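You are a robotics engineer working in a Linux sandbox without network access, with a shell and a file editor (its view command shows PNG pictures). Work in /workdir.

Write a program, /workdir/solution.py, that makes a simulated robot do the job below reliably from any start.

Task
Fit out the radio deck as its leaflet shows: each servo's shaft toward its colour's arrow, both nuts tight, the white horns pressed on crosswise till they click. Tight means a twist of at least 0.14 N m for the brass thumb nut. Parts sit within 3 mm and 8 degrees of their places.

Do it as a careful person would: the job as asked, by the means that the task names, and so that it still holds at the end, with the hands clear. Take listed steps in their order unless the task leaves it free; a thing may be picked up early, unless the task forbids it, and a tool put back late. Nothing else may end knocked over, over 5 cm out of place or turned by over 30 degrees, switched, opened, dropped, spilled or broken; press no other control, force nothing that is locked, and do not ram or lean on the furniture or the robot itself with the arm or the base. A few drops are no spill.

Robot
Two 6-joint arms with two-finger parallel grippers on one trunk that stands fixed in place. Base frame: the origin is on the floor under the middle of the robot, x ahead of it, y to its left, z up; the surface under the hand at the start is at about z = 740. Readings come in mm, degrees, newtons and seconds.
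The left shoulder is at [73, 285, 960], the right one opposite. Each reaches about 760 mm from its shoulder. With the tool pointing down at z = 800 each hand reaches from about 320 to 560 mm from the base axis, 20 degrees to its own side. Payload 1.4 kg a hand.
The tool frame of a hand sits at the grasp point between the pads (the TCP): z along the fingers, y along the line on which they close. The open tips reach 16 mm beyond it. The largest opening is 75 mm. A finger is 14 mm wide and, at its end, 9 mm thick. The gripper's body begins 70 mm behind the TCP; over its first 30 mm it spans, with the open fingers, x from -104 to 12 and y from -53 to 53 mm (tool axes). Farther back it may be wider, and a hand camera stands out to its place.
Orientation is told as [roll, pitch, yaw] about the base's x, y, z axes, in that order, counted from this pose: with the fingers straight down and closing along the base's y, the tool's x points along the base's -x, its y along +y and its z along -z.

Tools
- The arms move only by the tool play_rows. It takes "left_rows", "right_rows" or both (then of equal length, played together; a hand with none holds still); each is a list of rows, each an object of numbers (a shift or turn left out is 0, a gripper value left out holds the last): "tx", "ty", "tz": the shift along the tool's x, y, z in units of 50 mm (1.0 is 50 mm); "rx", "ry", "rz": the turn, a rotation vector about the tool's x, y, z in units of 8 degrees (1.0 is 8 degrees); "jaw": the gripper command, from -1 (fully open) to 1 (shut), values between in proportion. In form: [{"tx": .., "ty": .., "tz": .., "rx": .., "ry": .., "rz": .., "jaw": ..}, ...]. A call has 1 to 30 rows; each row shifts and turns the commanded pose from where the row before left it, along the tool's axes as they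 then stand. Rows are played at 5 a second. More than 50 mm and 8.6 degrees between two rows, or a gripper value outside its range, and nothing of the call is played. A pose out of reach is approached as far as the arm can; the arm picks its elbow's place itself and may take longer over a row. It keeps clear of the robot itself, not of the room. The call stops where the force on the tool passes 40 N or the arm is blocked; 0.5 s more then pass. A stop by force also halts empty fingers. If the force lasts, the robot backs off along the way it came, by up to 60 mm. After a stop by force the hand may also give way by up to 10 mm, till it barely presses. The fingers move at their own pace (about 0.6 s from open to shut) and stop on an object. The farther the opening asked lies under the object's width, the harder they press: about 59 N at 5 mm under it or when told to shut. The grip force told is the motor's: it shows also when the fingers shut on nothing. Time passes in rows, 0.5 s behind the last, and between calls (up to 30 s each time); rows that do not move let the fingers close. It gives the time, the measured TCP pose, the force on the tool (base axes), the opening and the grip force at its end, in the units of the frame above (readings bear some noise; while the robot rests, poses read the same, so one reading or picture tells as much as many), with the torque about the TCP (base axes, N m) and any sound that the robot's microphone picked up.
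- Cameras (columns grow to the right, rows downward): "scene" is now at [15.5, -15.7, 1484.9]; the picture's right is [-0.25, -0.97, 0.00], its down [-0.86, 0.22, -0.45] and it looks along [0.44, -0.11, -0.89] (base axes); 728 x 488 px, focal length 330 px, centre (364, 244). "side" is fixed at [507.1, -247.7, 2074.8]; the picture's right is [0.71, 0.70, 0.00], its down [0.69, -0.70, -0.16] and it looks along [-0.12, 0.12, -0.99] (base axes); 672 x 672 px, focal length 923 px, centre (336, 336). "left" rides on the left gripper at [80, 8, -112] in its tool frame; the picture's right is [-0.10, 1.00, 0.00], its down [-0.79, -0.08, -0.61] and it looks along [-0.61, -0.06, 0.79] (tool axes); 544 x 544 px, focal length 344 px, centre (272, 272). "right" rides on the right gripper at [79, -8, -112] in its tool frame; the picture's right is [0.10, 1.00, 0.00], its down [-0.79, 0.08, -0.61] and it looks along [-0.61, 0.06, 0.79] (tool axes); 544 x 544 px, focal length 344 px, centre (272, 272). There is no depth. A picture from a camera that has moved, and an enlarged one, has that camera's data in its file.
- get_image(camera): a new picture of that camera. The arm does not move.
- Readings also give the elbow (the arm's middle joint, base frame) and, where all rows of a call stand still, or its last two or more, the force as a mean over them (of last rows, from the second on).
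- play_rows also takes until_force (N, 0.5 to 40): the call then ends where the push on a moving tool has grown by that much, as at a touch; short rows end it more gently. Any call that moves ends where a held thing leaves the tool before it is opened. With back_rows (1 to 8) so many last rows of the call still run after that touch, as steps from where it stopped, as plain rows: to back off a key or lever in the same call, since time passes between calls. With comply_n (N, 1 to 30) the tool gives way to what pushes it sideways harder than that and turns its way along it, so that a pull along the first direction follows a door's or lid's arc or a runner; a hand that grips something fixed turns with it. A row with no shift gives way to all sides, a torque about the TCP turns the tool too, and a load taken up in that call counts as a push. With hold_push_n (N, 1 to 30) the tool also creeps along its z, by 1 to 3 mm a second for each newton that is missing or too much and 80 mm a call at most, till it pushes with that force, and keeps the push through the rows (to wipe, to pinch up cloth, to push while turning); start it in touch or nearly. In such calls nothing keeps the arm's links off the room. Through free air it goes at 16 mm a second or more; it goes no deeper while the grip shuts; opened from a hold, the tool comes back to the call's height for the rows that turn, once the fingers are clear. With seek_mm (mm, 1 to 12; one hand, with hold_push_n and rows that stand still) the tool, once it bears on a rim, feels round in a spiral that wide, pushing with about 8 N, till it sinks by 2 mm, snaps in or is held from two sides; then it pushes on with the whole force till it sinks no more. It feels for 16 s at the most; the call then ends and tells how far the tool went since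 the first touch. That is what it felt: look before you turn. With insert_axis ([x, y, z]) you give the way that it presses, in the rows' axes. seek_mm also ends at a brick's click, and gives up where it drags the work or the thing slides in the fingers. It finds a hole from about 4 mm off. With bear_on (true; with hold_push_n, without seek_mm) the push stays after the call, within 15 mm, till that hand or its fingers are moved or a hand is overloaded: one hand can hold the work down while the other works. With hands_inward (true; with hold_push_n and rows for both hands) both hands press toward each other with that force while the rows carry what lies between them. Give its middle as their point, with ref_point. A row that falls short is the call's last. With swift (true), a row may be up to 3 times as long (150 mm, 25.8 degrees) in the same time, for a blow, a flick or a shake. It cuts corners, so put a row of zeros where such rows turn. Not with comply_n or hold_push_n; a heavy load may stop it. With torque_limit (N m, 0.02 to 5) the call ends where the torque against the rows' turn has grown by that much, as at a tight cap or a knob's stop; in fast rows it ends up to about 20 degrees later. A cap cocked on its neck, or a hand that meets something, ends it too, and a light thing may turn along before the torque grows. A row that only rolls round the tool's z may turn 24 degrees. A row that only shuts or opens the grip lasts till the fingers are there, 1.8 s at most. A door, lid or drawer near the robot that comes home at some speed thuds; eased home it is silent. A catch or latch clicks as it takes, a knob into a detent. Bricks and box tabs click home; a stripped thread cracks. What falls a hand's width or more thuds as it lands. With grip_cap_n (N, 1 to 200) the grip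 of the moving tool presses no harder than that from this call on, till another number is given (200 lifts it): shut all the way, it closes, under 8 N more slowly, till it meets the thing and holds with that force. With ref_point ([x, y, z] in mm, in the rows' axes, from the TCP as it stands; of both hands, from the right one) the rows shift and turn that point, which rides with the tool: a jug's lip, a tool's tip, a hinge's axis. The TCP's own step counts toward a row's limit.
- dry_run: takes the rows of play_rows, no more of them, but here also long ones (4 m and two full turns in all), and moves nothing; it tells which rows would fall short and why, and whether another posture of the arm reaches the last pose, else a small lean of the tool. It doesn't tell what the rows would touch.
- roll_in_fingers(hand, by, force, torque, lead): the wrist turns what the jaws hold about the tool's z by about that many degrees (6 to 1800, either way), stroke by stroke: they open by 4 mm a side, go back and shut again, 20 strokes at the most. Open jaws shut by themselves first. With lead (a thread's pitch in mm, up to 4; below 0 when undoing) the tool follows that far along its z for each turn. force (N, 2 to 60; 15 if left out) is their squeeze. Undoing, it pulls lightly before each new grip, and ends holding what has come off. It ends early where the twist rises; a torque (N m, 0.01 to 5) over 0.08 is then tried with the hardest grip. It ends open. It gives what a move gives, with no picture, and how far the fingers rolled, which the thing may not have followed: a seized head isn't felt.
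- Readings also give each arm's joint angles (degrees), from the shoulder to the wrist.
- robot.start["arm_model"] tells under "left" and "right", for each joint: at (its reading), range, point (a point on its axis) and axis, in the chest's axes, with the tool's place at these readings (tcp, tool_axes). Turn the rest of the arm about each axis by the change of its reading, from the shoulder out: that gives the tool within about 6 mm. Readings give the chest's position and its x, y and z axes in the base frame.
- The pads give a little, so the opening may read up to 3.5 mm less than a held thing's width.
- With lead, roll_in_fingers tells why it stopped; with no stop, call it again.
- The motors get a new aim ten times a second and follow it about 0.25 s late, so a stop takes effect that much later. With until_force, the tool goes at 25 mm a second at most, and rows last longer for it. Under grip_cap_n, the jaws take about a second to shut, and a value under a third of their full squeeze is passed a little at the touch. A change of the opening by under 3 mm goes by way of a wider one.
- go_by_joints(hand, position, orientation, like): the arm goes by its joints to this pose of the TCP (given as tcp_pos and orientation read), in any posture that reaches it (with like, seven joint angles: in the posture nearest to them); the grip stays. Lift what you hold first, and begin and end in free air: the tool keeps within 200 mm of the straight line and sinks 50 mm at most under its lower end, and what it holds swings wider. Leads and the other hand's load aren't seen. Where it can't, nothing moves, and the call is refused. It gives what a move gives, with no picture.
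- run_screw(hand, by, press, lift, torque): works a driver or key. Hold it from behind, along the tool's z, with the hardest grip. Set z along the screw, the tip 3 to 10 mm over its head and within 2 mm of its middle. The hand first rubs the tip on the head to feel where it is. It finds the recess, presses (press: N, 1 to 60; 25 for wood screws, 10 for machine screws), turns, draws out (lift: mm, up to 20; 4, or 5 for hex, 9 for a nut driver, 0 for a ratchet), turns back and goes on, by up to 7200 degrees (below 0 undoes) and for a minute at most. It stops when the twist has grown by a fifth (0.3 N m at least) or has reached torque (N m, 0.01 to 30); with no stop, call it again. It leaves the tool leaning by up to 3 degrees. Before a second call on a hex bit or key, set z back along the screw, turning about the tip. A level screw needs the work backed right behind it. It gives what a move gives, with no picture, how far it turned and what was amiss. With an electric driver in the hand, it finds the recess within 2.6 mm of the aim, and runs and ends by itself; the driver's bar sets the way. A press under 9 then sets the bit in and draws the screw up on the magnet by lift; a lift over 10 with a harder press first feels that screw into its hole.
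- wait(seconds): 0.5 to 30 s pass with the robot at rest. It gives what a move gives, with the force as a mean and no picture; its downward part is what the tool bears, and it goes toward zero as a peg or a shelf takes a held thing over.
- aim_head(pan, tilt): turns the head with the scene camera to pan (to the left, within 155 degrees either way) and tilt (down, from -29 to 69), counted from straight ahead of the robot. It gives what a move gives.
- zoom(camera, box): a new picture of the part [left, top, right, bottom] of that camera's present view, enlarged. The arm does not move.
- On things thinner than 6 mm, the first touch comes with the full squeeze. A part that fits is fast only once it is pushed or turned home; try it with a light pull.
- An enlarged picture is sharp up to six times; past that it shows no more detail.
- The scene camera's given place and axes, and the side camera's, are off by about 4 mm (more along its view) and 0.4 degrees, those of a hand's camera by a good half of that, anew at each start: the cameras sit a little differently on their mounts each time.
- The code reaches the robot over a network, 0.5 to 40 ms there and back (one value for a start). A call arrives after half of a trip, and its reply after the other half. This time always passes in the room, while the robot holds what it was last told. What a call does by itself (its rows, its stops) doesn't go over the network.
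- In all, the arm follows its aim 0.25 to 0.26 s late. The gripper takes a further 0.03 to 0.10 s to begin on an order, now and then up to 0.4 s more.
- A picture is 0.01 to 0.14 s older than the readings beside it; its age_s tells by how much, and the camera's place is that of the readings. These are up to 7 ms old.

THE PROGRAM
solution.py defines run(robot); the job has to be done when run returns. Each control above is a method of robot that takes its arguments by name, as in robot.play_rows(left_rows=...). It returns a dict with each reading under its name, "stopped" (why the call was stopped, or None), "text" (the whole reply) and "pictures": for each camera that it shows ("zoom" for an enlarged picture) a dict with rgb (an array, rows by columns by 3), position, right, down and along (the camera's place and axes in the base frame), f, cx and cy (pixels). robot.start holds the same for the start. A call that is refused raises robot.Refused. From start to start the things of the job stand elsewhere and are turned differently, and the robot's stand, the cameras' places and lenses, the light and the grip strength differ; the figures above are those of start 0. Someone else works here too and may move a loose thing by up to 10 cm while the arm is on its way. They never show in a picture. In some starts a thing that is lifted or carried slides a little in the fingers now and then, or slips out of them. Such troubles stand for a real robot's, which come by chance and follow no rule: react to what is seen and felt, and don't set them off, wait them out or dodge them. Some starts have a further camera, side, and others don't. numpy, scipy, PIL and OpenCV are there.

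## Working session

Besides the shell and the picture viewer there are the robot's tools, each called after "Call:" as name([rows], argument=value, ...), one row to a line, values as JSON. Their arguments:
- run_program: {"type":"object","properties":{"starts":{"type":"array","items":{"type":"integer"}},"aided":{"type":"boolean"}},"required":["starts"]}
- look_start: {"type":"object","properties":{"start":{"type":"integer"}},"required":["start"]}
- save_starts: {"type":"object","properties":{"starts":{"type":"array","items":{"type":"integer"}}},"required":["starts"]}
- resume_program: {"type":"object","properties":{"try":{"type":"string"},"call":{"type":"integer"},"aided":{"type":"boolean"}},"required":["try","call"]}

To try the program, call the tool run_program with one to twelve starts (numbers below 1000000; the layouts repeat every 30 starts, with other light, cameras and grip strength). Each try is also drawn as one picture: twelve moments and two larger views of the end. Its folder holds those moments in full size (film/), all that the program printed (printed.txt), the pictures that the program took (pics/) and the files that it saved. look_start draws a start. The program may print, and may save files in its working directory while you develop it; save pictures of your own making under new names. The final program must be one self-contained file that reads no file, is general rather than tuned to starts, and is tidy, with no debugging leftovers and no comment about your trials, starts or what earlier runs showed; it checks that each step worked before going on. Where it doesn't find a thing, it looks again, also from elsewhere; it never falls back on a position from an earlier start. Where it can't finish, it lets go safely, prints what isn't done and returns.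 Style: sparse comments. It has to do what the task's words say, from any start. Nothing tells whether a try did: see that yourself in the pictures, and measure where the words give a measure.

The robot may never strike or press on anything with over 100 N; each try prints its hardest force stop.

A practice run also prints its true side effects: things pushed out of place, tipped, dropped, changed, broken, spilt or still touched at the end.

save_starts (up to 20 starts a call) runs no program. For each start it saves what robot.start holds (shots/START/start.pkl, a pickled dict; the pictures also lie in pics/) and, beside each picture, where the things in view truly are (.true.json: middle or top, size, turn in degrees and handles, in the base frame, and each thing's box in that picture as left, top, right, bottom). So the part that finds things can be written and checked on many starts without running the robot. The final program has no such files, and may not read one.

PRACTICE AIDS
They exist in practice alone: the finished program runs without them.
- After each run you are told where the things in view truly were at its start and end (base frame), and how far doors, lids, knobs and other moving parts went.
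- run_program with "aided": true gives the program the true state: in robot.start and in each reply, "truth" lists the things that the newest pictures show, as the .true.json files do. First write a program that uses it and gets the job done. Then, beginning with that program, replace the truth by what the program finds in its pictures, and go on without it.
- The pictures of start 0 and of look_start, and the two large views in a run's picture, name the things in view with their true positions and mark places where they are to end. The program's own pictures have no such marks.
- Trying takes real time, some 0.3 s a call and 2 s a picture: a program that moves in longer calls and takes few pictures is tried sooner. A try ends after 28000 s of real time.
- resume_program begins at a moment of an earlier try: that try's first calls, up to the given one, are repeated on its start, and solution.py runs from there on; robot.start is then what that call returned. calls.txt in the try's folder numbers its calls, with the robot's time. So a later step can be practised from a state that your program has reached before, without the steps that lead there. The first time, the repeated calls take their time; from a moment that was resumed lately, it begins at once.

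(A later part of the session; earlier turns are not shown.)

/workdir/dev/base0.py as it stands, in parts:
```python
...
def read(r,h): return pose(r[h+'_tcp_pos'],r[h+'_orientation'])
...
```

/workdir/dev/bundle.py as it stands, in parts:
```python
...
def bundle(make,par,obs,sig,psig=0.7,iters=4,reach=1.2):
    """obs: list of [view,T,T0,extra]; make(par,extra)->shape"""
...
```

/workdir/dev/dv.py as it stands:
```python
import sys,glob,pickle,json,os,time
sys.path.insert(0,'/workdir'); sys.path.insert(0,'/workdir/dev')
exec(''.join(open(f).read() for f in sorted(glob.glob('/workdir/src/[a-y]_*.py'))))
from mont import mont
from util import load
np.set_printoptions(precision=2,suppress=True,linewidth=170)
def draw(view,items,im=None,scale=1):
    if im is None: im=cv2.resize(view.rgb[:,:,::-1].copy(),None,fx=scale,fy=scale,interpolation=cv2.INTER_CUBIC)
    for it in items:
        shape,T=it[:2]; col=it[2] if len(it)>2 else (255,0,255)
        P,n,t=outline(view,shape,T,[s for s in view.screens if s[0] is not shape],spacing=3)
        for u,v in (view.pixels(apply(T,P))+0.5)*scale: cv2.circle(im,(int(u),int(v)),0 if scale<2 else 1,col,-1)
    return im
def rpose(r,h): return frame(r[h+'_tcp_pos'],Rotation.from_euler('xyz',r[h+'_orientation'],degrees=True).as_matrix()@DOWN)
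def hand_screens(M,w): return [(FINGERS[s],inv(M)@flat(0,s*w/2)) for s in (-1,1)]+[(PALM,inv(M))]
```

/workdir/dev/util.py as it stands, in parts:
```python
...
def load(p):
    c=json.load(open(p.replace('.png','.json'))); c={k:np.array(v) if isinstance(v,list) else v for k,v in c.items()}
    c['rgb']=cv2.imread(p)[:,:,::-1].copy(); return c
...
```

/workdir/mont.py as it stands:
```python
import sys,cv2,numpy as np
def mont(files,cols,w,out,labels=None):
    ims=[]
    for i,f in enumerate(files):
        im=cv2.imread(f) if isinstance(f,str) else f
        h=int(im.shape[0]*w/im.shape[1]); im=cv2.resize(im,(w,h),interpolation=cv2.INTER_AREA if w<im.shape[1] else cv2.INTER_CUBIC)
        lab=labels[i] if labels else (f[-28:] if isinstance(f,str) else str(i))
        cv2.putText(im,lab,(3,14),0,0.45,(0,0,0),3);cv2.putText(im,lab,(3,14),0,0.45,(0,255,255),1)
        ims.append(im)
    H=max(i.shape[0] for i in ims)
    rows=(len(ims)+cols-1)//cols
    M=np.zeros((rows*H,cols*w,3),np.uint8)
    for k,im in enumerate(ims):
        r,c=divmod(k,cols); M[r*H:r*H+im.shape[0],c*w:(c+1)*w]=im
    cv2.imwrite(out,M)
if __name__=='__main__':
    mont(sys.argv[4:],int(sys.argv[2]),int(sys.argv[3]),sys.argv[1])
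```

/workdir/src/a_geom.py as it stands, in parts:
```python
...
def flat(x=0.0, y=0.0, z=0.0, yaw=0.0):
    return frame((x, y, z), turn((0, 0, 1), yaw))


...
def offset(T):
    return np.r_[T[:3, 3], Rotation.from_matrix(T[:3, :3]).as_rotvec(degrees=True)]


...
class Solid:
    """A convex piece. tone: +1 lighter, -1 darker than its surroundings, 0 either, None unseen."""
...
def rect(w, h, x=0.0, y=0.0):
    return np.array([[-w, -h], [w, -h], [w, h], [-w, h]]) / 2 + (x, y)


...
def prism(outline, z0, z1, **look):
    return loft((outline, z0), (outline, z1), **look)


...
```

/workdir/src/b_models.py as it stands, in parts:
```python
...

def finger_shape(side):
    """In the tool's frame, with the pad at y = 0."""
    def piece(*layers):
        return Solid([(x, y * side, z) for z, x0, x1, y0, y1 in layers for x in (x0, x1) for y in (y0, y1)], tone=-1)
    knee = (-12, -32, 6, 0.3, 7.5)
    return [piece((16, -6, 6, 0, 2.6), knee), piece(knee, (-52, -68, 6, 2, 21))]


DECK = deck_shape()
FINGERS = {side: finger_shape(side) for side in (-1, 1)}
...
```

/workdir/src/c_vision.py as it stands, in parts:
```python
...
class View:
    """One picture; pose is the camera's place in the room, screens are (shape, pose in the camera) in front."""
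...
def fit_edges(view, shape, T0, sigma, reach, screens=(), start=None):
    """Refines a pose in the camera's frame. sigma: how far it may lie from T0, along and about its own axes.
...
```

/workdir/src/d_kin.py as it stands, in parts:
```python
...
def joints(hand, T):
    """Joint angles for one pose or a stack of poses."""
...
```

Call:
run_program(starts=[2,32])

```text
start 2: the program ran to its end; ended at 167 s after 264 calls; force stops 0; side effects: none; picture: runs/009_start2/film.png
truly, at the start (base frame, mm): plywood deck middle [325.0, -170.0, 781.0], turned -90.0 degrees; red servo middle [347.0, 59.0, 763.0], turned 114.0 degrees; yellow servo middle [338.0, 126.0, 763.0], turned -152.0 degrees; green servo middle [480.0, -37.0, 763.0], turned 160.0 degrees; blue radio battery middle [515.0, -293.0, 752.0], turned 71.0 degrees; grey receiver middle [323.0, -331.0, 752.0], turned -20.0 degrees; black clamp strap middle [426.0, -360.0, 747.0], turned 169.0 degrees; white servo horn middle [535.0, 92.0, 745.0], turned 16.0 degrees; white servo horn middle [454.0, -200.0, 745.0], turned 43.0 degrees; white servo horn middle [390.0, -20.0, 745.0], turned 162.0 degrees; brass thumb nut middle [246.0, -346.0, 745.0], turned -125.0 degrees; brass thumb nut middle [446.0, -140.0, 745.0], turned -19.0 degrees; red nose cone middle [350.0, 240.0, 871.0], turned -90.0 degrees; broken black propeller middle [350.0, 250.0, 843.0], turned -90.0 degrees; horn holder middle [540.0, -100.0, 748.0], turned -90.0 degrees; orange propeller middle [515.0, 230.0, 771.0], turned -90.0 degrees
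truly, at the end (base frame, mm): plywood deck middle [325.0, -170.0, 781.0], turned -90.0 degrees; red servo middle [347.0, 59.0, 763.0], turned 114.0 degrees; yellow servo middle [338.0, 126.0, 763.0], turned -152.0 degrees; green servo middle [480.0, -37.0, 763.0], turned 160.0 degrees; blue radio battery middle [515.0, -293.0, 752.0], turned 71.0 degrees; grey receiver middle [323.0, -331.0, 752.0], turned -20.0 degrees; black clamp strap middle [426.0, -360.0, 747.0], turned 169.0 degrees; white servo horn middle [535.0, 92.0, 745.0], turned 16.0 degrees; white servo horn middle [454.0, -200.0, 745.0], turned 43.0 degrees; white servo horn middle [390.0, -20.0, 745.0], turned 162.0 degrees; brass thumb nut middle [246.0, -346.0, 745.0], turned -125.0 degrees; brass thumb nut middle [446.0, -140.0, 745.0], turned -19.0 degrees; red nose cone middle [350.0, 240.0, 871.0], turned -90.0 degrees; broken black propeller middle [350.0, 250.0, 843.0], turned -90.0 degrees; horn holder middle [540.0, -100.0, 748.0], turned -90.0 degrees; orange propeller middle [515.0, 230.0, 771.0], turned -90.0 degrees
time_s: 166.8
left_tcp_pos: [297.9, 329.2, 998.7]
left_orientation: [0.4, -0.2, 0.1]
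left_ft_force: [0.7, 0.3, -0.7]
left_wrist_torque: [-0.01, -0.03, -0.02]
left_grip_width: 75.0
left_gripper_force: 0.1
left_joint angles: [-5.7, 2.4, 0.0, 97.9, 79.5, 90.4, -5.6]
left_elbow: [90.7, 305.4, 1225.4]
right_tcp_pos: [325.0, -191.2, 849.8]
right_orientation: [0.3, -0.2, -0.1]
right_ft_force: [3.6, 1.8, -0.4]
right_wrist_torque: [0.0, 0.01, -0.06]
right_grip_width: 75.0
right_gripper_force: 0.1
right_joint angles: [19.3, 18.6, 0.0, 113.6, 47.5, 89.8, 19.3]
right_elbow: [158.4, -264.8, 1209.7]
right joints allow a turn about the tool's z of: [100.0, -140.0]
chest position: [-0.0, 0.1, 960.0]
chest axes: [[1.0, 0.0, 0.0], [0.0, 1.0, 0.0], [0.0, 0.0, 1.0]]

start 32: the program ran to its end; ended at 167 s after 264 calls; force stops 0; side effects: none; picture: runs/009_start32/film.png
truly, at the start (base frame, mm): plywood deck middle [325.0, -170.0, 781.0], turned -90.0 degrees; red servo middle [347.0, 59.0, 763.0], turned 114.0 degrees; yellow servo middle [338.0, 126.0, 763.0], turned -152.0 degrees; green servo middle [480.0, -37.0, 763.0], turned 160.0 degrees; blue radio battery middle [515.0, -293.0, 752.0], turned 71.0 degrees; grey receiver middle [323.0, -331.0, 752.0], turned -20.0 degrees; black clamp strap middle [426.0, -360.0, 747.0], turned 169.0 degrees; white servo horn middle [535.0, 92.0, 745.0], turned 16.0 degrees; white servo horn middle [454.0, -200.0, 745.0], turned 43.0 degrees; white servo horn middle [390.0, -20.0, 745.0], turned 162.0 degrees; brass thumb nut middle [246.0, -346.0, 745.0], turned -125.0 degrees; brass thumb nut middle [446.0, -140.0, 745.0], turned -19.0 degrees; red nose cone middle [350.0, 240.0, 871.0], turned -90.0 degrees; broken black propeller middle [350.0, 250.0, 843.0], turned -90.0 degrees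; horn holder middle [540.0, -100.0, 748.0], turned -90.0 degrees; orange propeller middle [515.0, 230.0, 771.0], turned -90.0 degrees
truly, at the end (base frame, mm): plywood deck middle [325.0, -170.0, 781.0], turned -90.0 degrees; red servo middle [347.0, 59.0, 763.0], turned 114.0 degrees; yellow servo middle [338.0, 126.0, 763.0], turned -152.0 degrees; green servo middle [480.0, -37.0, 763.0], turned 160.0 degrees; blue radio battery middle [515.0, -293.0, 752.0], turned 71.0 degrees; grey receiver middle [323.0, -331.0, 752.0], turned -20.0 degrees; black clamp strap middle [426.0, -360.0, 747.0], turned 169.0 degrees; white servo horn middle [535.0, 92.0, 745.0], turned 16.0 degrees; white servo horn middle [454.0, -200.0, 745.0], turned 43.0 degrees; white servo horn middle [390.0, -20.0, 745.0], turned 162.0 degrees; brass thumb nut middle [246.0, -346.0, 745.0], turned -125.0 degrees; brass thumb nut middle [446.0, -140.0, 745.0], turned -19.0 degrees; red nose cone middle [350.0, 240.0, 871.0], turned -90.0 degrees; broken black propeller middle [350.0, 250.0, 843.0], turned -90.0 degrees; horn holder middle [540.0, -100.0, 748.0], turned -90.0 degrees; orange propeller middle [515.0, 230.0, 771.0], turned -90.0 degrees
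time_s: 167.2
left_tcp_pos: [300.7, 332.5, 1000.7]
left_orientation: [0.2, -0.1, -0.1]
left_ft_force: [-0.5, 0.7, 0.9]
left_wrist_torque: [0.02, 0.01, 0.03]
left_grip_width: 75.2
left_gripper_force: 0.1
left_joint angles: [-6.4, 3.1, 0.0, 96.6, 80.1, 90.1, -6.5]
left_elbow: [96.2, 305.2, 1224.9]
right_tcp_pos: [325.8, -191.2, 851.6]
right_orientation: [0.5, -0.6, -0.2]
right_ft_force: [3.1, 1.6, 0.6]
right_wrist_torque: [-0.03, 0.03, -0.01]
right_grip_width: 75.1
right_gripper_force: 0.0
right_joint angles: [19.2, 18.2, 0.0, 113.5, 47.5, 89.7, 19.4]
right_elbow: [157.7, -267.2, 1207.5]
right joints allow a turn about the tool's z of: [100.0, -140.0]
chest position: [0.0, 0.1, 960.1]
chest axes: [[1.0, 0.0, 0.0], [0.0, 1.0, 0.0], [0.0, 0.0, 1.0]]
```

```bash
cd /workdir && cat > dev/plot.py <<'E'
import numpy as np,cv2
def plot(series,w=380,h=260,title='',lines=True):
    im=np.full((h,w,3),255,np.uint8); X=np.concatenate([np.asarray(s[0],float) for s in series]); Y=np.concatenate([np.asarray(s[1],float) for s in series])
    x0,x1,y0,y1=X.min(),X.max()+1e-9,Y.min(),Y.max()+1e-9; cols=[(200,0,0),(0,140,0),(0,0,220),(0,150,200),(160,0,160),(100,100,100)]
    f=lambda x,y:(int(20+(x-x0)/(x1-x0)*(w-30)),int(h-20-(y-y0)/(y1-y0)*(h-50)))
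    if y0<0<y1: cv2.line(im,f(x0,0),f(x1,0),(200,200,200))
    if x0<0<x1: cv2.line(im,f(0,y0),f(0,y1),(200,200,200))
    for k,(x,y) in enumerate(series):
        p=[f(a,b) for a,b in zip(x,y)]
        for i,q in enumerate(p):
            cv2.circle(im,q,2,cols[k%6],-1)
            if i and lines: cv2.line(im,p[i-1],q,cols[k%6],1)
    cv2.putText(im,'%s x %.2f..%.2f y %.2f..%.2f'%(title,x0,x1,y0,y1),(3,14),0,0.42,(0,0,0),1); return im
E
cat > dev/t7.py <<'E'
from dv import *
from plot import plot
ims=[]
for st in (2,32):
    log=pickle.load(open(f'/workdir/runs/009_start{st}/log.pkl','rb'))
    qc=np.array([joints('right',l[1]) for l in log]); qr=np.array([joints('right',rpose(l[2],'right')) for l in log]); tags=[l[0] for l in log]
    qj=np.array([np.delete(l[2]['right_joint angles'],2) for l in log])
    print((qj-qr).mean(0),(qj-qr).std(0))
    if st==2:
        for j in range(6): ims.append(plot([(np.arange(len(qc)),qc[:,j]),(np.arange(len(qc)),qr[:,j])],w=760,h=200,title='J%d'%(j+1)))
    e=qr-qc; print('err min',e.min(0),'max',e.max(0)); 
    print(np.array([l[2]['right_tcp_pos'] for l in log if l[0]=='w']))
cv2.imwrite('/workdir/tmp/m.png',np.vstack([np.hstack(ims[i:i+2]) for i in (0,2,4)]))
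E
cd dev && python t7.py
```

```text
[-0.01  0.06 -0.05 -0.01 90.01 -0.01] [0.04 0.04 0.05 0.05 0.04 0.04]
err min [-0.72 -0.75 -0.92 -0.83 -0.56 -0.77] max [0.46 0.7  1.19 0.71 0.53 0.63]
[[ 325.6 -190.3  849.7]
 [ 325.6 -190.3  849.7]
 [ 325.6 -190.3  849.7]
 [ 325.5 -190.3  849.6]]
[-0.01  0.06 -0.05 -0.   89.99 -0.01] [0.04 0.04 0.05 0.05 0.04 0.04]
err min [-0.52 -0.71 -0.78 -0.7  -0.44 -0.65] max [0.38 0.75 0.96 0.5  0.44 0.61]
[[ 324.5 -190.2  849.6]
 [ 324.6 -190.1  849.7]
 [ 324.7 -190.2  849.7]
 [ 324.8 -190.1  849.7]]
```

View /workdir/tmp/m.png

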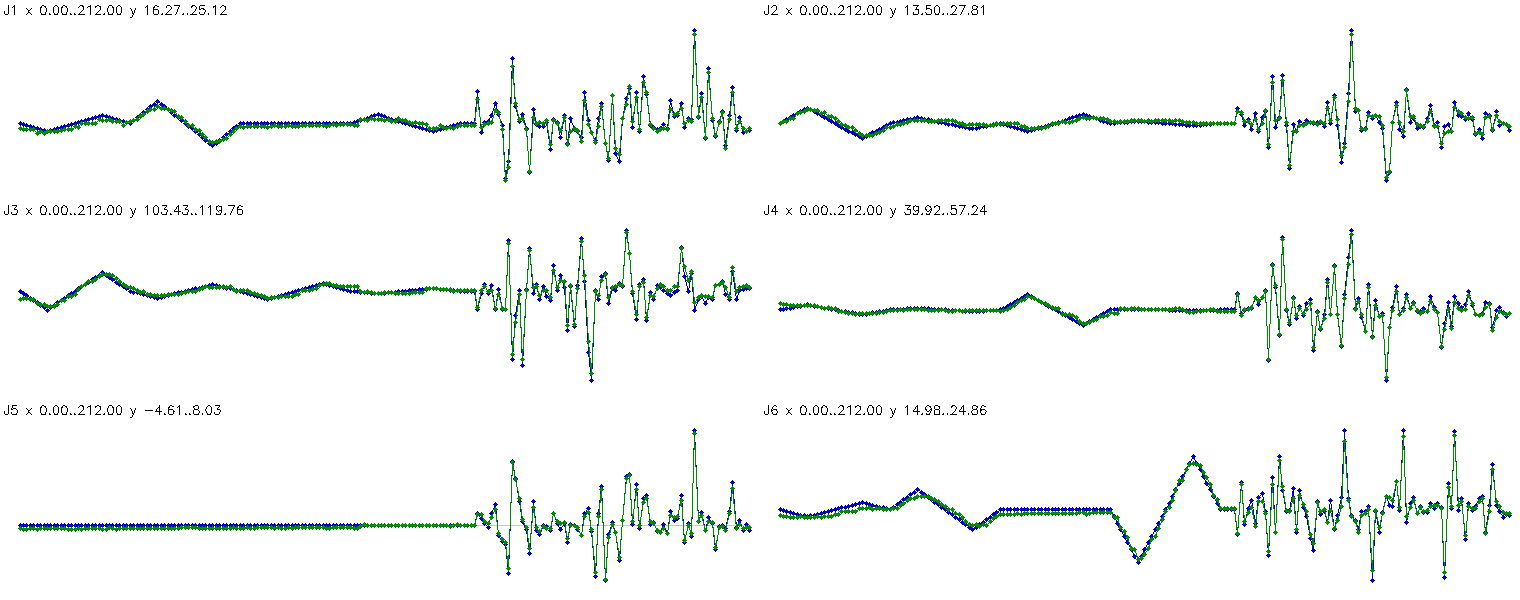

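```bash
cd /workdir && cat > dev/t7.py <<'E'
from dv import *
from plot import plot
S=[[] for j in range(6)]; S2=[[] for j in range(6)]
for st in (2,32):
    log=pickle.load(open(f'/workdir/runs/009_start{st}/log.pkl','rb'))
    qc=np.array([joints('right',l[1]) for l in log]); qr=np.array([joints('right',rpose(l[2],'right')) for l in log]); tags=[l[0] for l in log]
    e0=qc[1:]-qr[:-1]; mv=qr[1:]-qr[:-1]; 
    for j in range(6):
        m=np.abs(e0[:,j])<2.0; S[j].append((e0[m,j],mv[m,j])); S2[j].append((np.arange(129),(qc-qr)[:129,j]))
ims=[plot(S[j],title='J%d'%(j+1),lines=False,w=500,h=300) for j in range(6)]+[plot(S2[j],title='J%d'%(j+1),w=500,h=200) for j in range(6)]
cv2.imwrite('/workdir/tmp/m.png',np.vstack([np.hstack(ims[i:i+3]) for i in (0,3,6,9)]))
E
cd dev && python t7.py
```

```text
(no output)
```

View /workdir/tmp/m.png

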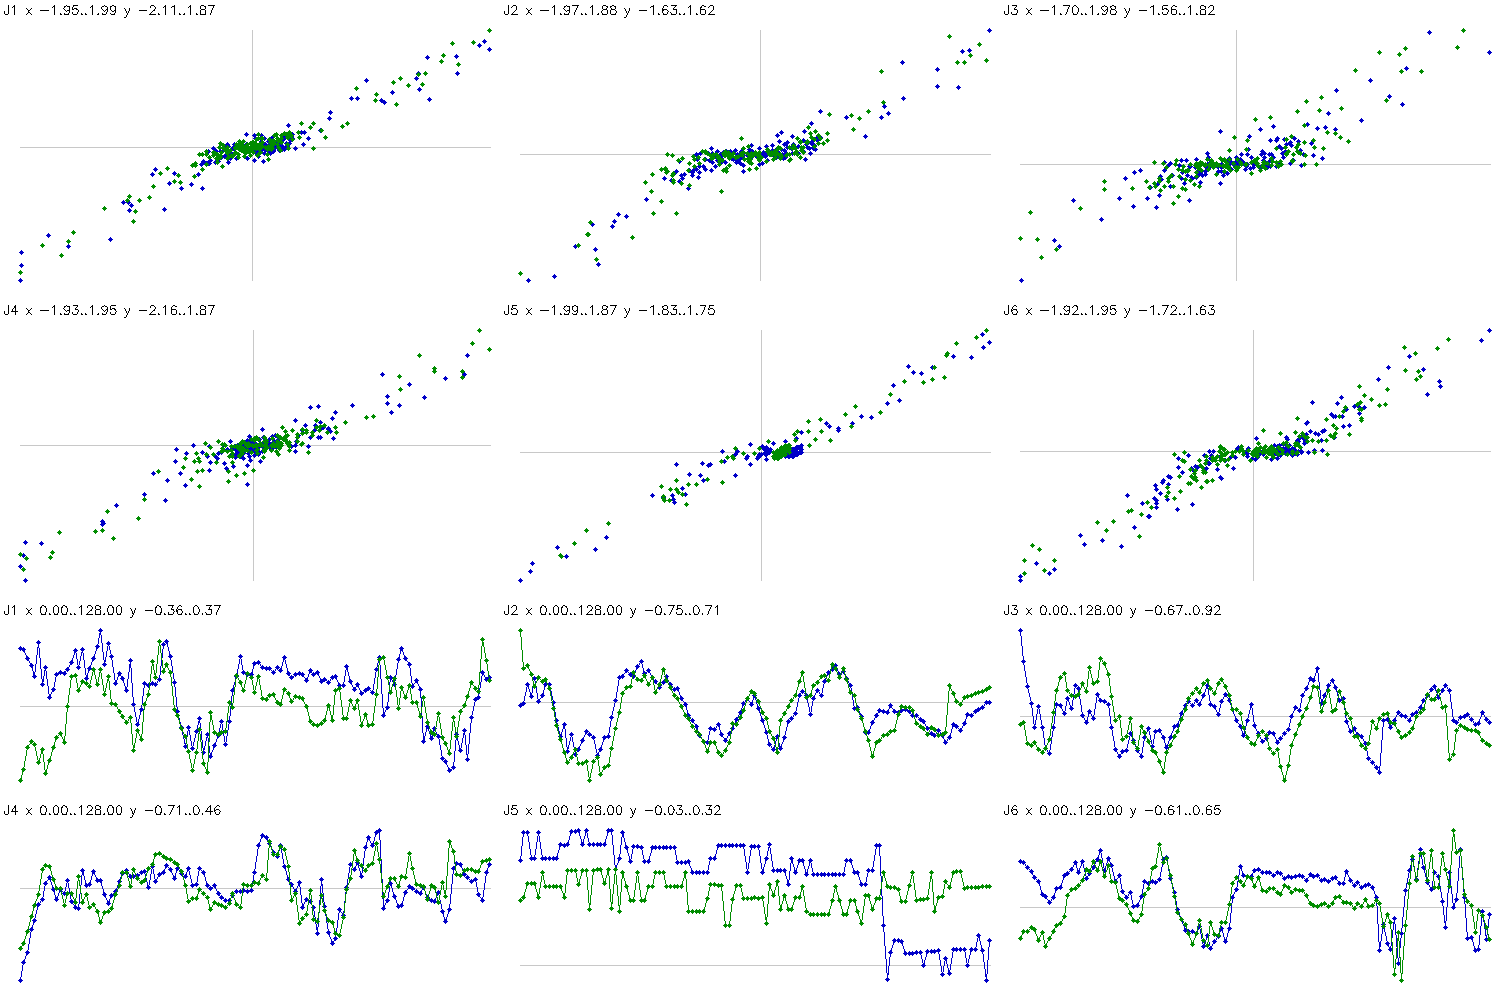

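```bash
cd /workdir && cat > dev/t7.py <<'E'
from dv import *
from plot import plot
ims=[];D=flat(325,-170,740,-90)
for st in (2,32):
    log=pickle.load(open(f'/workdir/runs/009_start{st}/log.pkl','rb'))
    c=np.array([l[1][:3,3] for l in log]); r=np.array([l[2]['right_tcp_pos'] for l in log]); n=np.arange(len(c))
    print('random err rms',(r-c)[133:].std(0),(r-c)[133:].mean(0),'dt',np.diff([l[2]['time_s'] for l in log])[[3,50,140,141,142]])
    idx=[];tr=[]
    for i,l in enumerate(log):
        if l[3] is None: continue
        v=View(l[3]); M=inv(rpose(l[2],'right'))@v.told; v.screens=hand_screens(M,75); T0=inv(v.told)@D
        T,s,H=fit_edges(v,DECK,T0,[20,20,20,5,5,5],14); idx.append(i); tr.append((D@inv(T)@inv(M))[:3,3])
    tr=np.array(tr); d=(tr-r[idx]); print(d.mean(0),d.std(0)); tr-=d.mean(0)
    for k in range(3): ims.append(plot([(n[:100],c[:100,k]),(n[:100],r[:100,k]),(idx,tr[:,k])],w=500,h=330,title='xyz'[k]))
cv2.imwrite('/workdir/tmp/m.png',np.vstack([np.hstack(ims[i:i+3]) for i in (0,3)]))
E
cd dev && python t7.py
```

```text
random err rms [1.21 1.07 1.22] [-0.29 -0.46 -0.69] dt [0.7 0.7 0.8 0.7 0.9]
[ 0.02 -1.52 -0.69] [0.21 0.54 0.19]
random err rms [1.12 0.87 1.06] [-0.61 -0.38 -0.81] dt [0.7 0.8 0.7 0.7 1. ]
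[ 0.06 -1.07 -2.94] [0.28 0.62 0.17]
```

View /workdir/tmp/m.png

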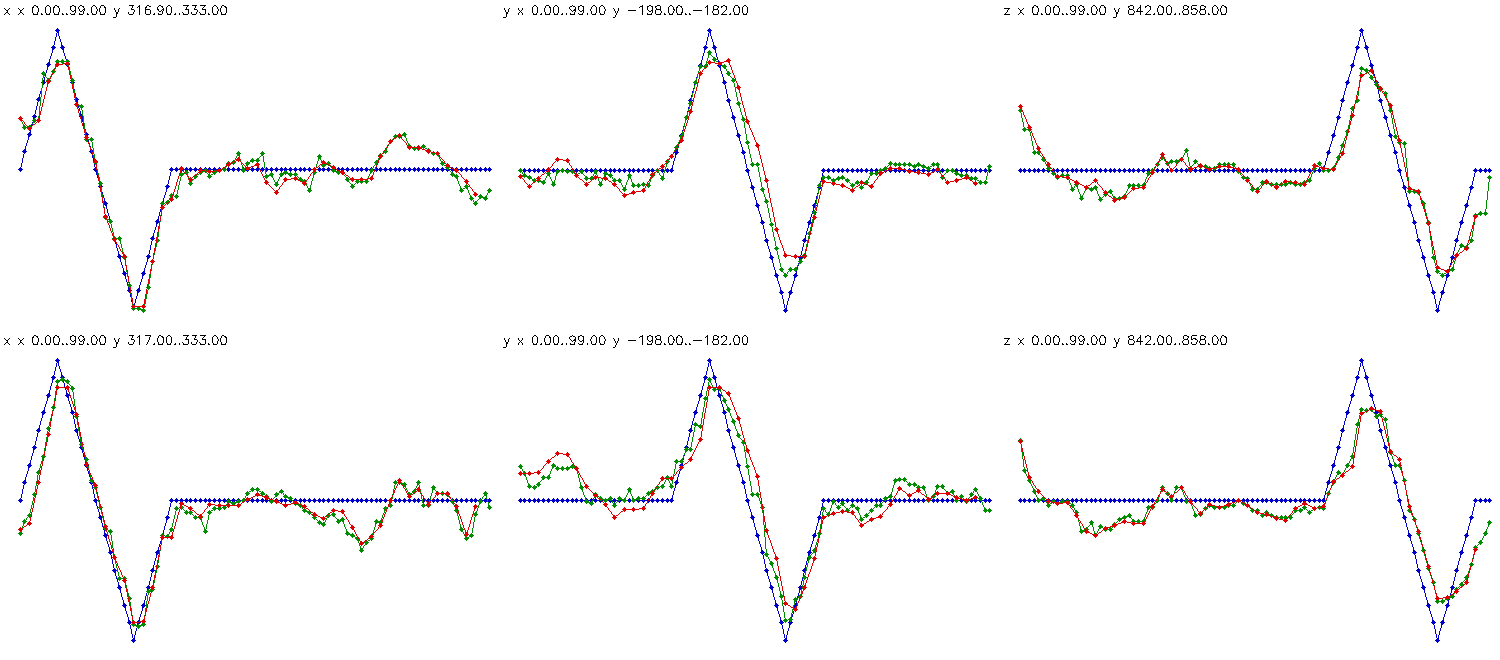

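```bash
cd /workdir
cat > dev/t8.py <<'E'
from dv import *
ims=[]
log=[l for l in pickle.load(open('/workdir/runs/008_start2/log.pkl','rb')) if l[0]=='fingers']
for n,r,p in (log[0],log[2],log[4]):
    v=View(p); M=inv(rpose(r,'right'))@v.told; w=r['right_grip_width']; print(w,v.f,v.centre)
    im=(np.sqrt(v.rgb[:,:,::-1]/255.)*255).astype(np.uint8).copy()
    ims.append(draw(v,[(s,T) for s,T in hand_screens(M,w)[:2]],im=im))
cv2.imwrite('/workdir/tmp/m.png',np.hstack(ims))
import collections
print(collections.Counter([json.load(open(f'/workdir/shots/{i}/pics/000_scene.true.json'))['things'][0]['foot_top_z'][0] for i in range(30)]))
print(np.array([pickle.load(open(f'/workdir/shots/{i}/start.pkl','rb'))['chest position'] for i in range(30)]).std(0))
E
cd dev && python t8.py
```

```text
75.0 779.6 [271.5 230.7]
29.8 779.6 [271.5 230.7]
8.0 779.6 [271.5 230.7]
Counter({740.0: 30})
[0.1  0.11 0.1 ]
```

View /workdir/tmp/m.png

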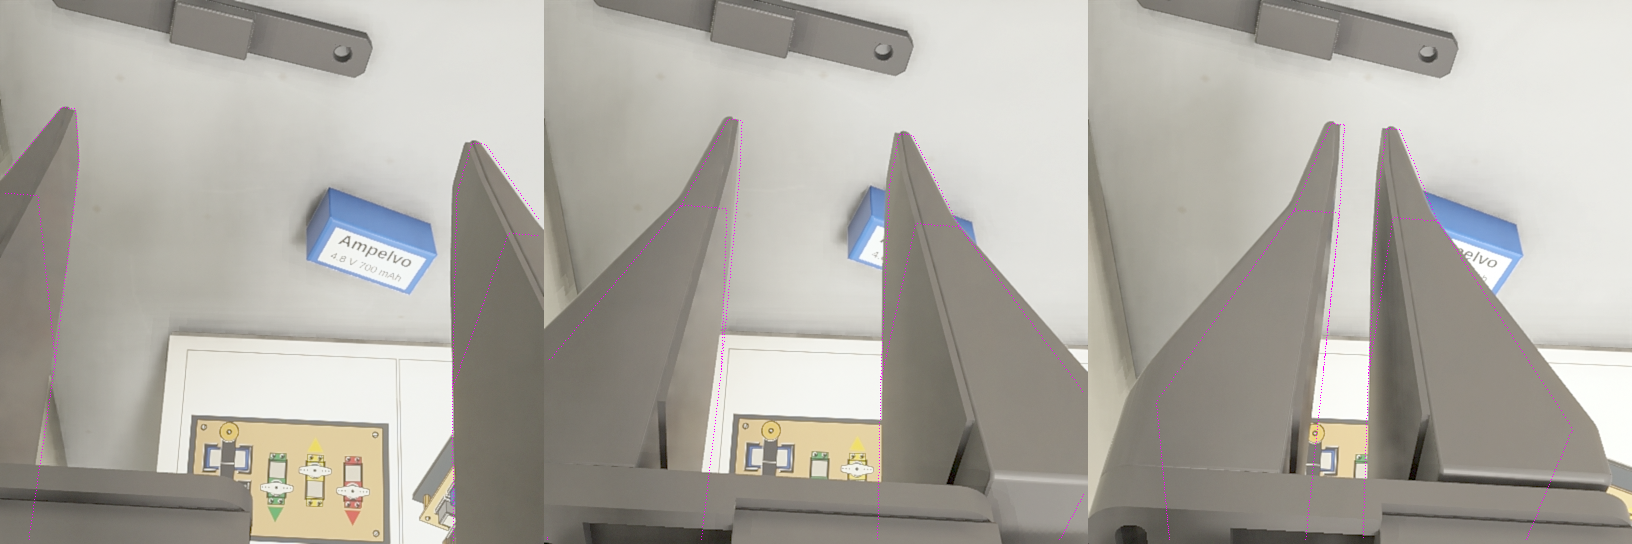

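```bash
cd /workdir && cat > dev/t9.py <<'E'
from bundle import *
def make(p,w):
    out=[]
    for side in (-1,1):
        def piece(*layers,**k): return Solid([(x,(y+w/2)*side,z) for z,x0,x1,y0,y1 in layers for x in (x0,x1) for y in (y0,y1)],**k)
        out+=[piece((16,p['xa']+p['c'],p['xb']-p['c'],p['y0']+p['c2'],p['y1']-p['c2']),(15,p['xa'],p['xb'],p['y0'],p['y1']),(-60,p['xc'],p['xd'],p['y2'],p['y3']),tone=-1),
              piece((p['zk'],-25,p['xe'],3,p['yk']),(-52,-60,p['xf'],4,p['y4']),tone=None)]
    return out+[prism(rect(108,130,-46),-200,-53,tone=None)]
par=dict(xa=-7,xb=6,c=0.7,c2=0.4,y0=0.2,y1=2.8,xc=-77,xd=6,y2=0.8,y3=14.5,zk=-11,yk=7,xe=6,xf=6,y4=25)
obs=[]
raw=[(r,p) for st in (2,32) for n,r,p in pickle.load(open(f'/workdir/runs/008_start{st}/log.pkl','rb')) if n=='fingers']
for r,p in raw:
    v=View(p); M=inv(rpose(r,'right'))@v.told; obs.append([v,inv(M),inv(M),r['right_grip_width']])
print([o[3] for o in obs])
p=bundle(make,par,obs,[1.5,1.5,1.5,.2,.2,.2],iters=6,reach=1.5,psig=2)
for o in obs: print(offset(inv(o[2])@o[1]))
pickle.dump(p,open('/workdir/tmp/fing.pkl','wb'))
ims=[]
for o in (obs[0],obs[2],obs[9]):
    im=(np.sqrt(o[0].rgb[:,:,::-1]/255.)*255).astype(np.uint8).copy(); ims.append(draw(o[0],[(make(p,o[3]),o[1])],im=im))
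cv2.imwrite('/workdir/tmp/m.png',np.hstack(ims)[60:480])
E
cd dev && time python t9.py
```

```text
[75.0, 49.0, 29.8, 18.9, 8.0, 75.1, 48.9, 30.3, 19.1, 8.1]
rms px 0.63 scores [0.96 0.98 0.93 0.9  0.96 0.94 0.98 0.92 0.92 0.97]
xa=-7.03(0.49), xb=6.08(0.46), c=0.70(2.00), c2=0.40(2.00), y0=-0.29(0.03), y1=2.51(0.04), xc=-73.54(0.83), xd=4.09(0.64), y2=2.60(0.08), y3=17.25(0.28), zk=-11.00(2.00), yk=7.00(2.00), xe=6.00(2.00), xf=6.00(2.00), y4=25.00(2.00)
[-0.7  -0.43  2.22  0.25 -0.06 -0.24]
[-0.4  -0.53  1.8   0.08 -0.05 -0.27]
[ 0.64 -0.74  0.16  0.06  0.02 -0.29]
[ 0.84 -0.82 -0.48  0.15  0.02 -0.3 ]
[ 1.47 -0.87 -1.35 -0.08  0.03 -0.37]
[-0.68 -0.9   0.12  0.04 -0.05  0.06]
[-0.22 -1.02 -0.68 -0.03 -0.01  0.08]
[-0.69 -1.01  0.76 -0.01  0.06  0.08]
[-0.04 -1.08 -0.6   0.01  0.11  0.13]
[ 0.28 -1.07 -0.93 -0.26  0.09  0.02]
real	0m6.553s
user	0m6.187s
sys	0m0.492s
```

```bash
cd /workdir && cat > dev/t9.py <<'E'
from bundle import *
def make(p,w):
    out=[]
    for side in (-1,1):
        def piece(*layers,**k): return Solid([(x,(y+w/2)*side,z) for z,x0,x1,y0,y1 in layers for x in (x0,x1) for y in (y0,y1)],**k)
        out+=[piece((16,p['xa']+0.7,p['xb']-0.7,p['y0']+0.4,p['y1']-0.4),(15,p['xa'],p['xb'],p['y0'],p['y1']),(-60,p['xc'],p['xd'],p['y2'],p['y3']),tone=-1),
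              piece((-9,-25,6,3,7),(-52,-60,6,4,26),tone=None)]
    return out+[prism(rect(108,130,-46),-200,-53,tone=None)]
par=dict(xa=-7,xb=6,y0=0,y1=2.6,xc=-75,xd=5,y2=2,y3=16)
obs=[]
raw=[(r,p,'right') for st in (2,32) for n,r,p in pickle.load(open(f'/workdir/runs/008_start{st}/log.pkl','rb')) if n=='fingers' and r['right_grip_width']>70]
for i in range(30):
    s=pickle.load(open(f'/workdir/shots/{i}/start.pkl','rb'))
    raw+=[(s,s['pictures'][h],h) for h in ('left','right')]
for r,p,h in raw:
    v=View(p); M=inv(rpose(r,h))@v.told; obs.append([v,inv(M),inv(M),75])
print([round(r[1]['f'],1) for r in raw[::5]], np.array([(inv(rpose(r,h))@View(p).told)[:3,3] for r,p,h in raw if h=='right']).std(0))
p=bundle(make,par,obs,[1.5,1.5,1.5,.2,.2,.2],iters=6,reach=2.5,psig=2)
E=np.array([offset(inv(o[2])@o[1]) for o in obs]); print(E[:2],E[6:8],'\n',E[2::2].mean(0),E[3::2].mean(0),E.std(0))
ims=[]
for o in (obs[0],obs[7]):
    im=(np.sqrt(o[0].rgb[:,:,::-1]/255.)*255).astype(np.uint8).copy(); ims.append(draw(o[0],[(make(p,o[3]),o[1])],im=im))
cv2.imwrite('/workdir/tmp/m.png',np.hstack(ims)[60:480])
E
cd dev && time python t9.py
```

```text
[779.6, 343.9, 343.9, 343.9, 343.9, 343.9, 343.9, 343.9, 343.9, 343.9, 343.9, 343.9, 343.9] [0.46 0.48 0.14]
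rms px 0.36 scores [0.98 0.98 0.97 0.96 0.96 0.98 1.   0.95 1.   0.98 0.96 1.   0.96 0.97 0.96 0.96 0.98 0.94 1.   0.93 0.94 0.98 0.97 1.   0.89 1.   0.99 0.92 0.94 0.93 0.95 0.92 1.
 0.98 0.98 0.98 0.96 0.91 0.98 1.   0.98 0.94 1.   0.97 0.95 0.96 0.94 0.99 1.   0.97 1.   0.97 0.92 0.88 0.91 1.   0.96 0.93 0.92 0.64 0.99 0.98]
xa=-6.86(0.24), xb=5.58(0.22), y0=0.15(0.06), y1=2.90(0.07), xc=-71.37(1.04), xd=5.02(0.67), y2=2.48(0.22), y3=16.83(0.55)
[[-1.14 -0.36  4.1   0.21  0.14 -0.2 ]
 [-1.   -0.83  1.78 -0.01  0.16  0.11]] [[ 2.02 -0.29 -3.64  0.03 -0.05  0.02]
 [-0.76 -0.56  3.74  0.02  0.01 -0.08]] 
 [ 0.01  0.08  0.17  0.04  0.   -0.05] [ 0.12 -0.31 -0.56 -0.02 -0.01 -0.01] [1.86 1.42 2.38 0.08 0.05 0.07]
real	0m11.540s
user	0m7.666s
sys	0m4.032s
```

```bash
cd /workdir
python - <<'E'
s=open('/workdir/src/b_models.py').read()
a=s.index('def finger_shape'); b=s.index('DECK = ')
s=s[:a]+'''def finger_shape(side):
    """In the tool's frame, with the pad at y = 0."""
    def piece(*layers, tone):
        return Solid([(x, y * side, z) for z, x0, x1, y0, y1 in layers for x in (x0, x1) for y in (y0, y1)], tone=tone)
    return [piece((16, -6.2, 4.9, 0.55, 2.5), (15, -6.9, 5.6, 0.15, 2.9), (-60, -71.4, 5, 2.5, 16.8), tone=-1),
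            piece((-9, -25, 6, 3, 7), (-52, -60, 6, 4, 26), tone=None)]


'''+s[b:]
open('/workdir/src/b_models.py','w').write(s)
E
cat > dev/t10.py <<'E'
from dv import *
import util
ims=[];labs=[]
for i in (15,19,8,13):
    th={t['name']:t for t in json.load(open(f'/workdir/shots/{i}/pics/000_scene.true.json'))['things']}
    print(i,th.get('horn holder',{}).get('centre'),th.get('horn holder',{}).get('yaw'),os.listdir(f'/workdir/shots/{i}/pics'))
    for cam in ('scene','right'):
        ims.append(f'/workdir/shots/{i}/pics/000_{cam}.png')
mont(ims,4,400,'/workdir/tmp/m.png')
E
cd dev && python t10.py
```

```text
15 [540.0, -100.0, 748.0] -90.0 ['000_scene.png', '000_left.json', '000_left.png', '000_side.true.json', '000_scene.json', '000_scene.true.json', '000_right.true.json', '000_right.png', '000_left.true.json', '000_side.json', '000_right.json', '000_side.png']
19 [540.0, -100.0, 748.0] -90.0 ['000_scene.png', '000_left.json', '000_left.png', '000_side.true.json', '000_scene.json', '000_scene.true.json', '000_right.true.json', '000_right.png', '000_left.true.json', '000_side.json', '000_right.json', '000_side.png']
8 None None ['000_scene.png', '000_left.json', '000_left.png', '000_side.true.json', '000_scene.json', '000_scene.true.json', '000_right.true.json', '000_right.png', '000_left.true.json', '000_side.json', '000_right.json', '000_side.png']
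13 [640.0, -100.0, 748.0] -90.0 ['000_scene.png', '000_left.json', '000_left.png', '000_side.true.json', '000_scene.json', '000_scene.true.json', '000_right.true.json', '000_right.png', '000_left.true.json', '000_side.json', '000_right.json', '000_side.png']
```

View /workdir/tmp/m.png

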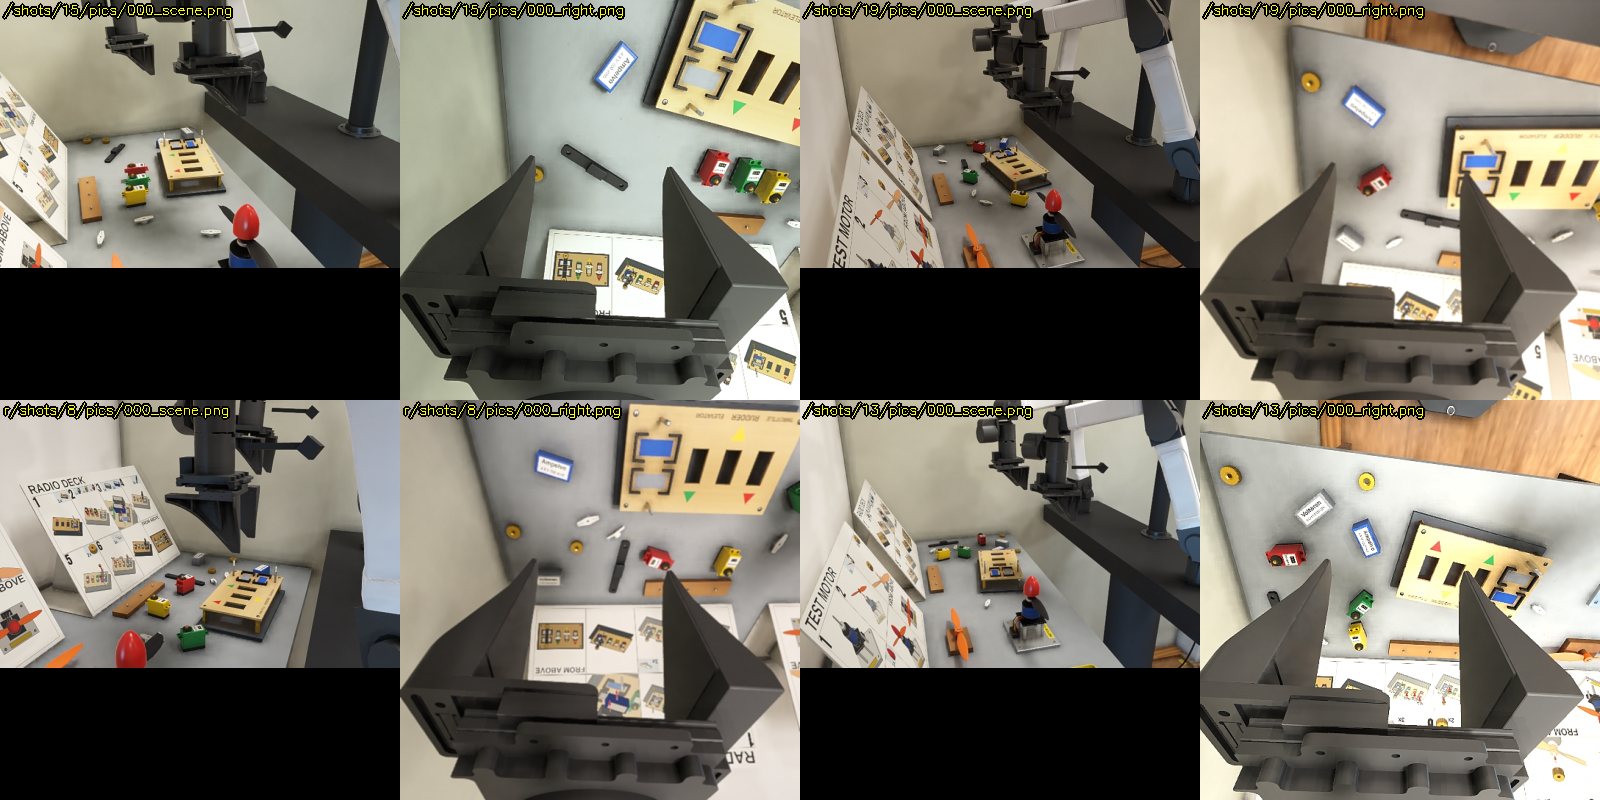

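```bash
cd /workdir && cat > dev/t10.py <<'E'
from dv import *
import util
ims=[]
for i in (15,19,13):
    c=load(f'/workdir/shots/{i}/pics/000_side.png'); print(c['position'])
    ims.append(util.rect(c,(0,0,740),(1,0,0),(0,1,0),(150,800),(-650,-200),0.8,grid=0))
    c=load(f'/workdir/shots/{i}/pics/000_scene.png'); print(c['position'])
    ims.append(c['rgb'][:360,100:620,::-1])
cv2.imwrite('/workdir/tmp/m.png',np.vstack([np.hstack(ims[0::2]),np.hstack(ims[1::2])]))
E
cd dev && python t10.py
```

```text
[  60.8  -66.8 1719.1]
[ 547.8  613.  1147.1]
[ 180.1 -276.5 1699.2]
[ 650.7  854.2 1273.9]
[ 287.4  108.3 1676. ]
[ 694.7  920.5 1254.5]
```

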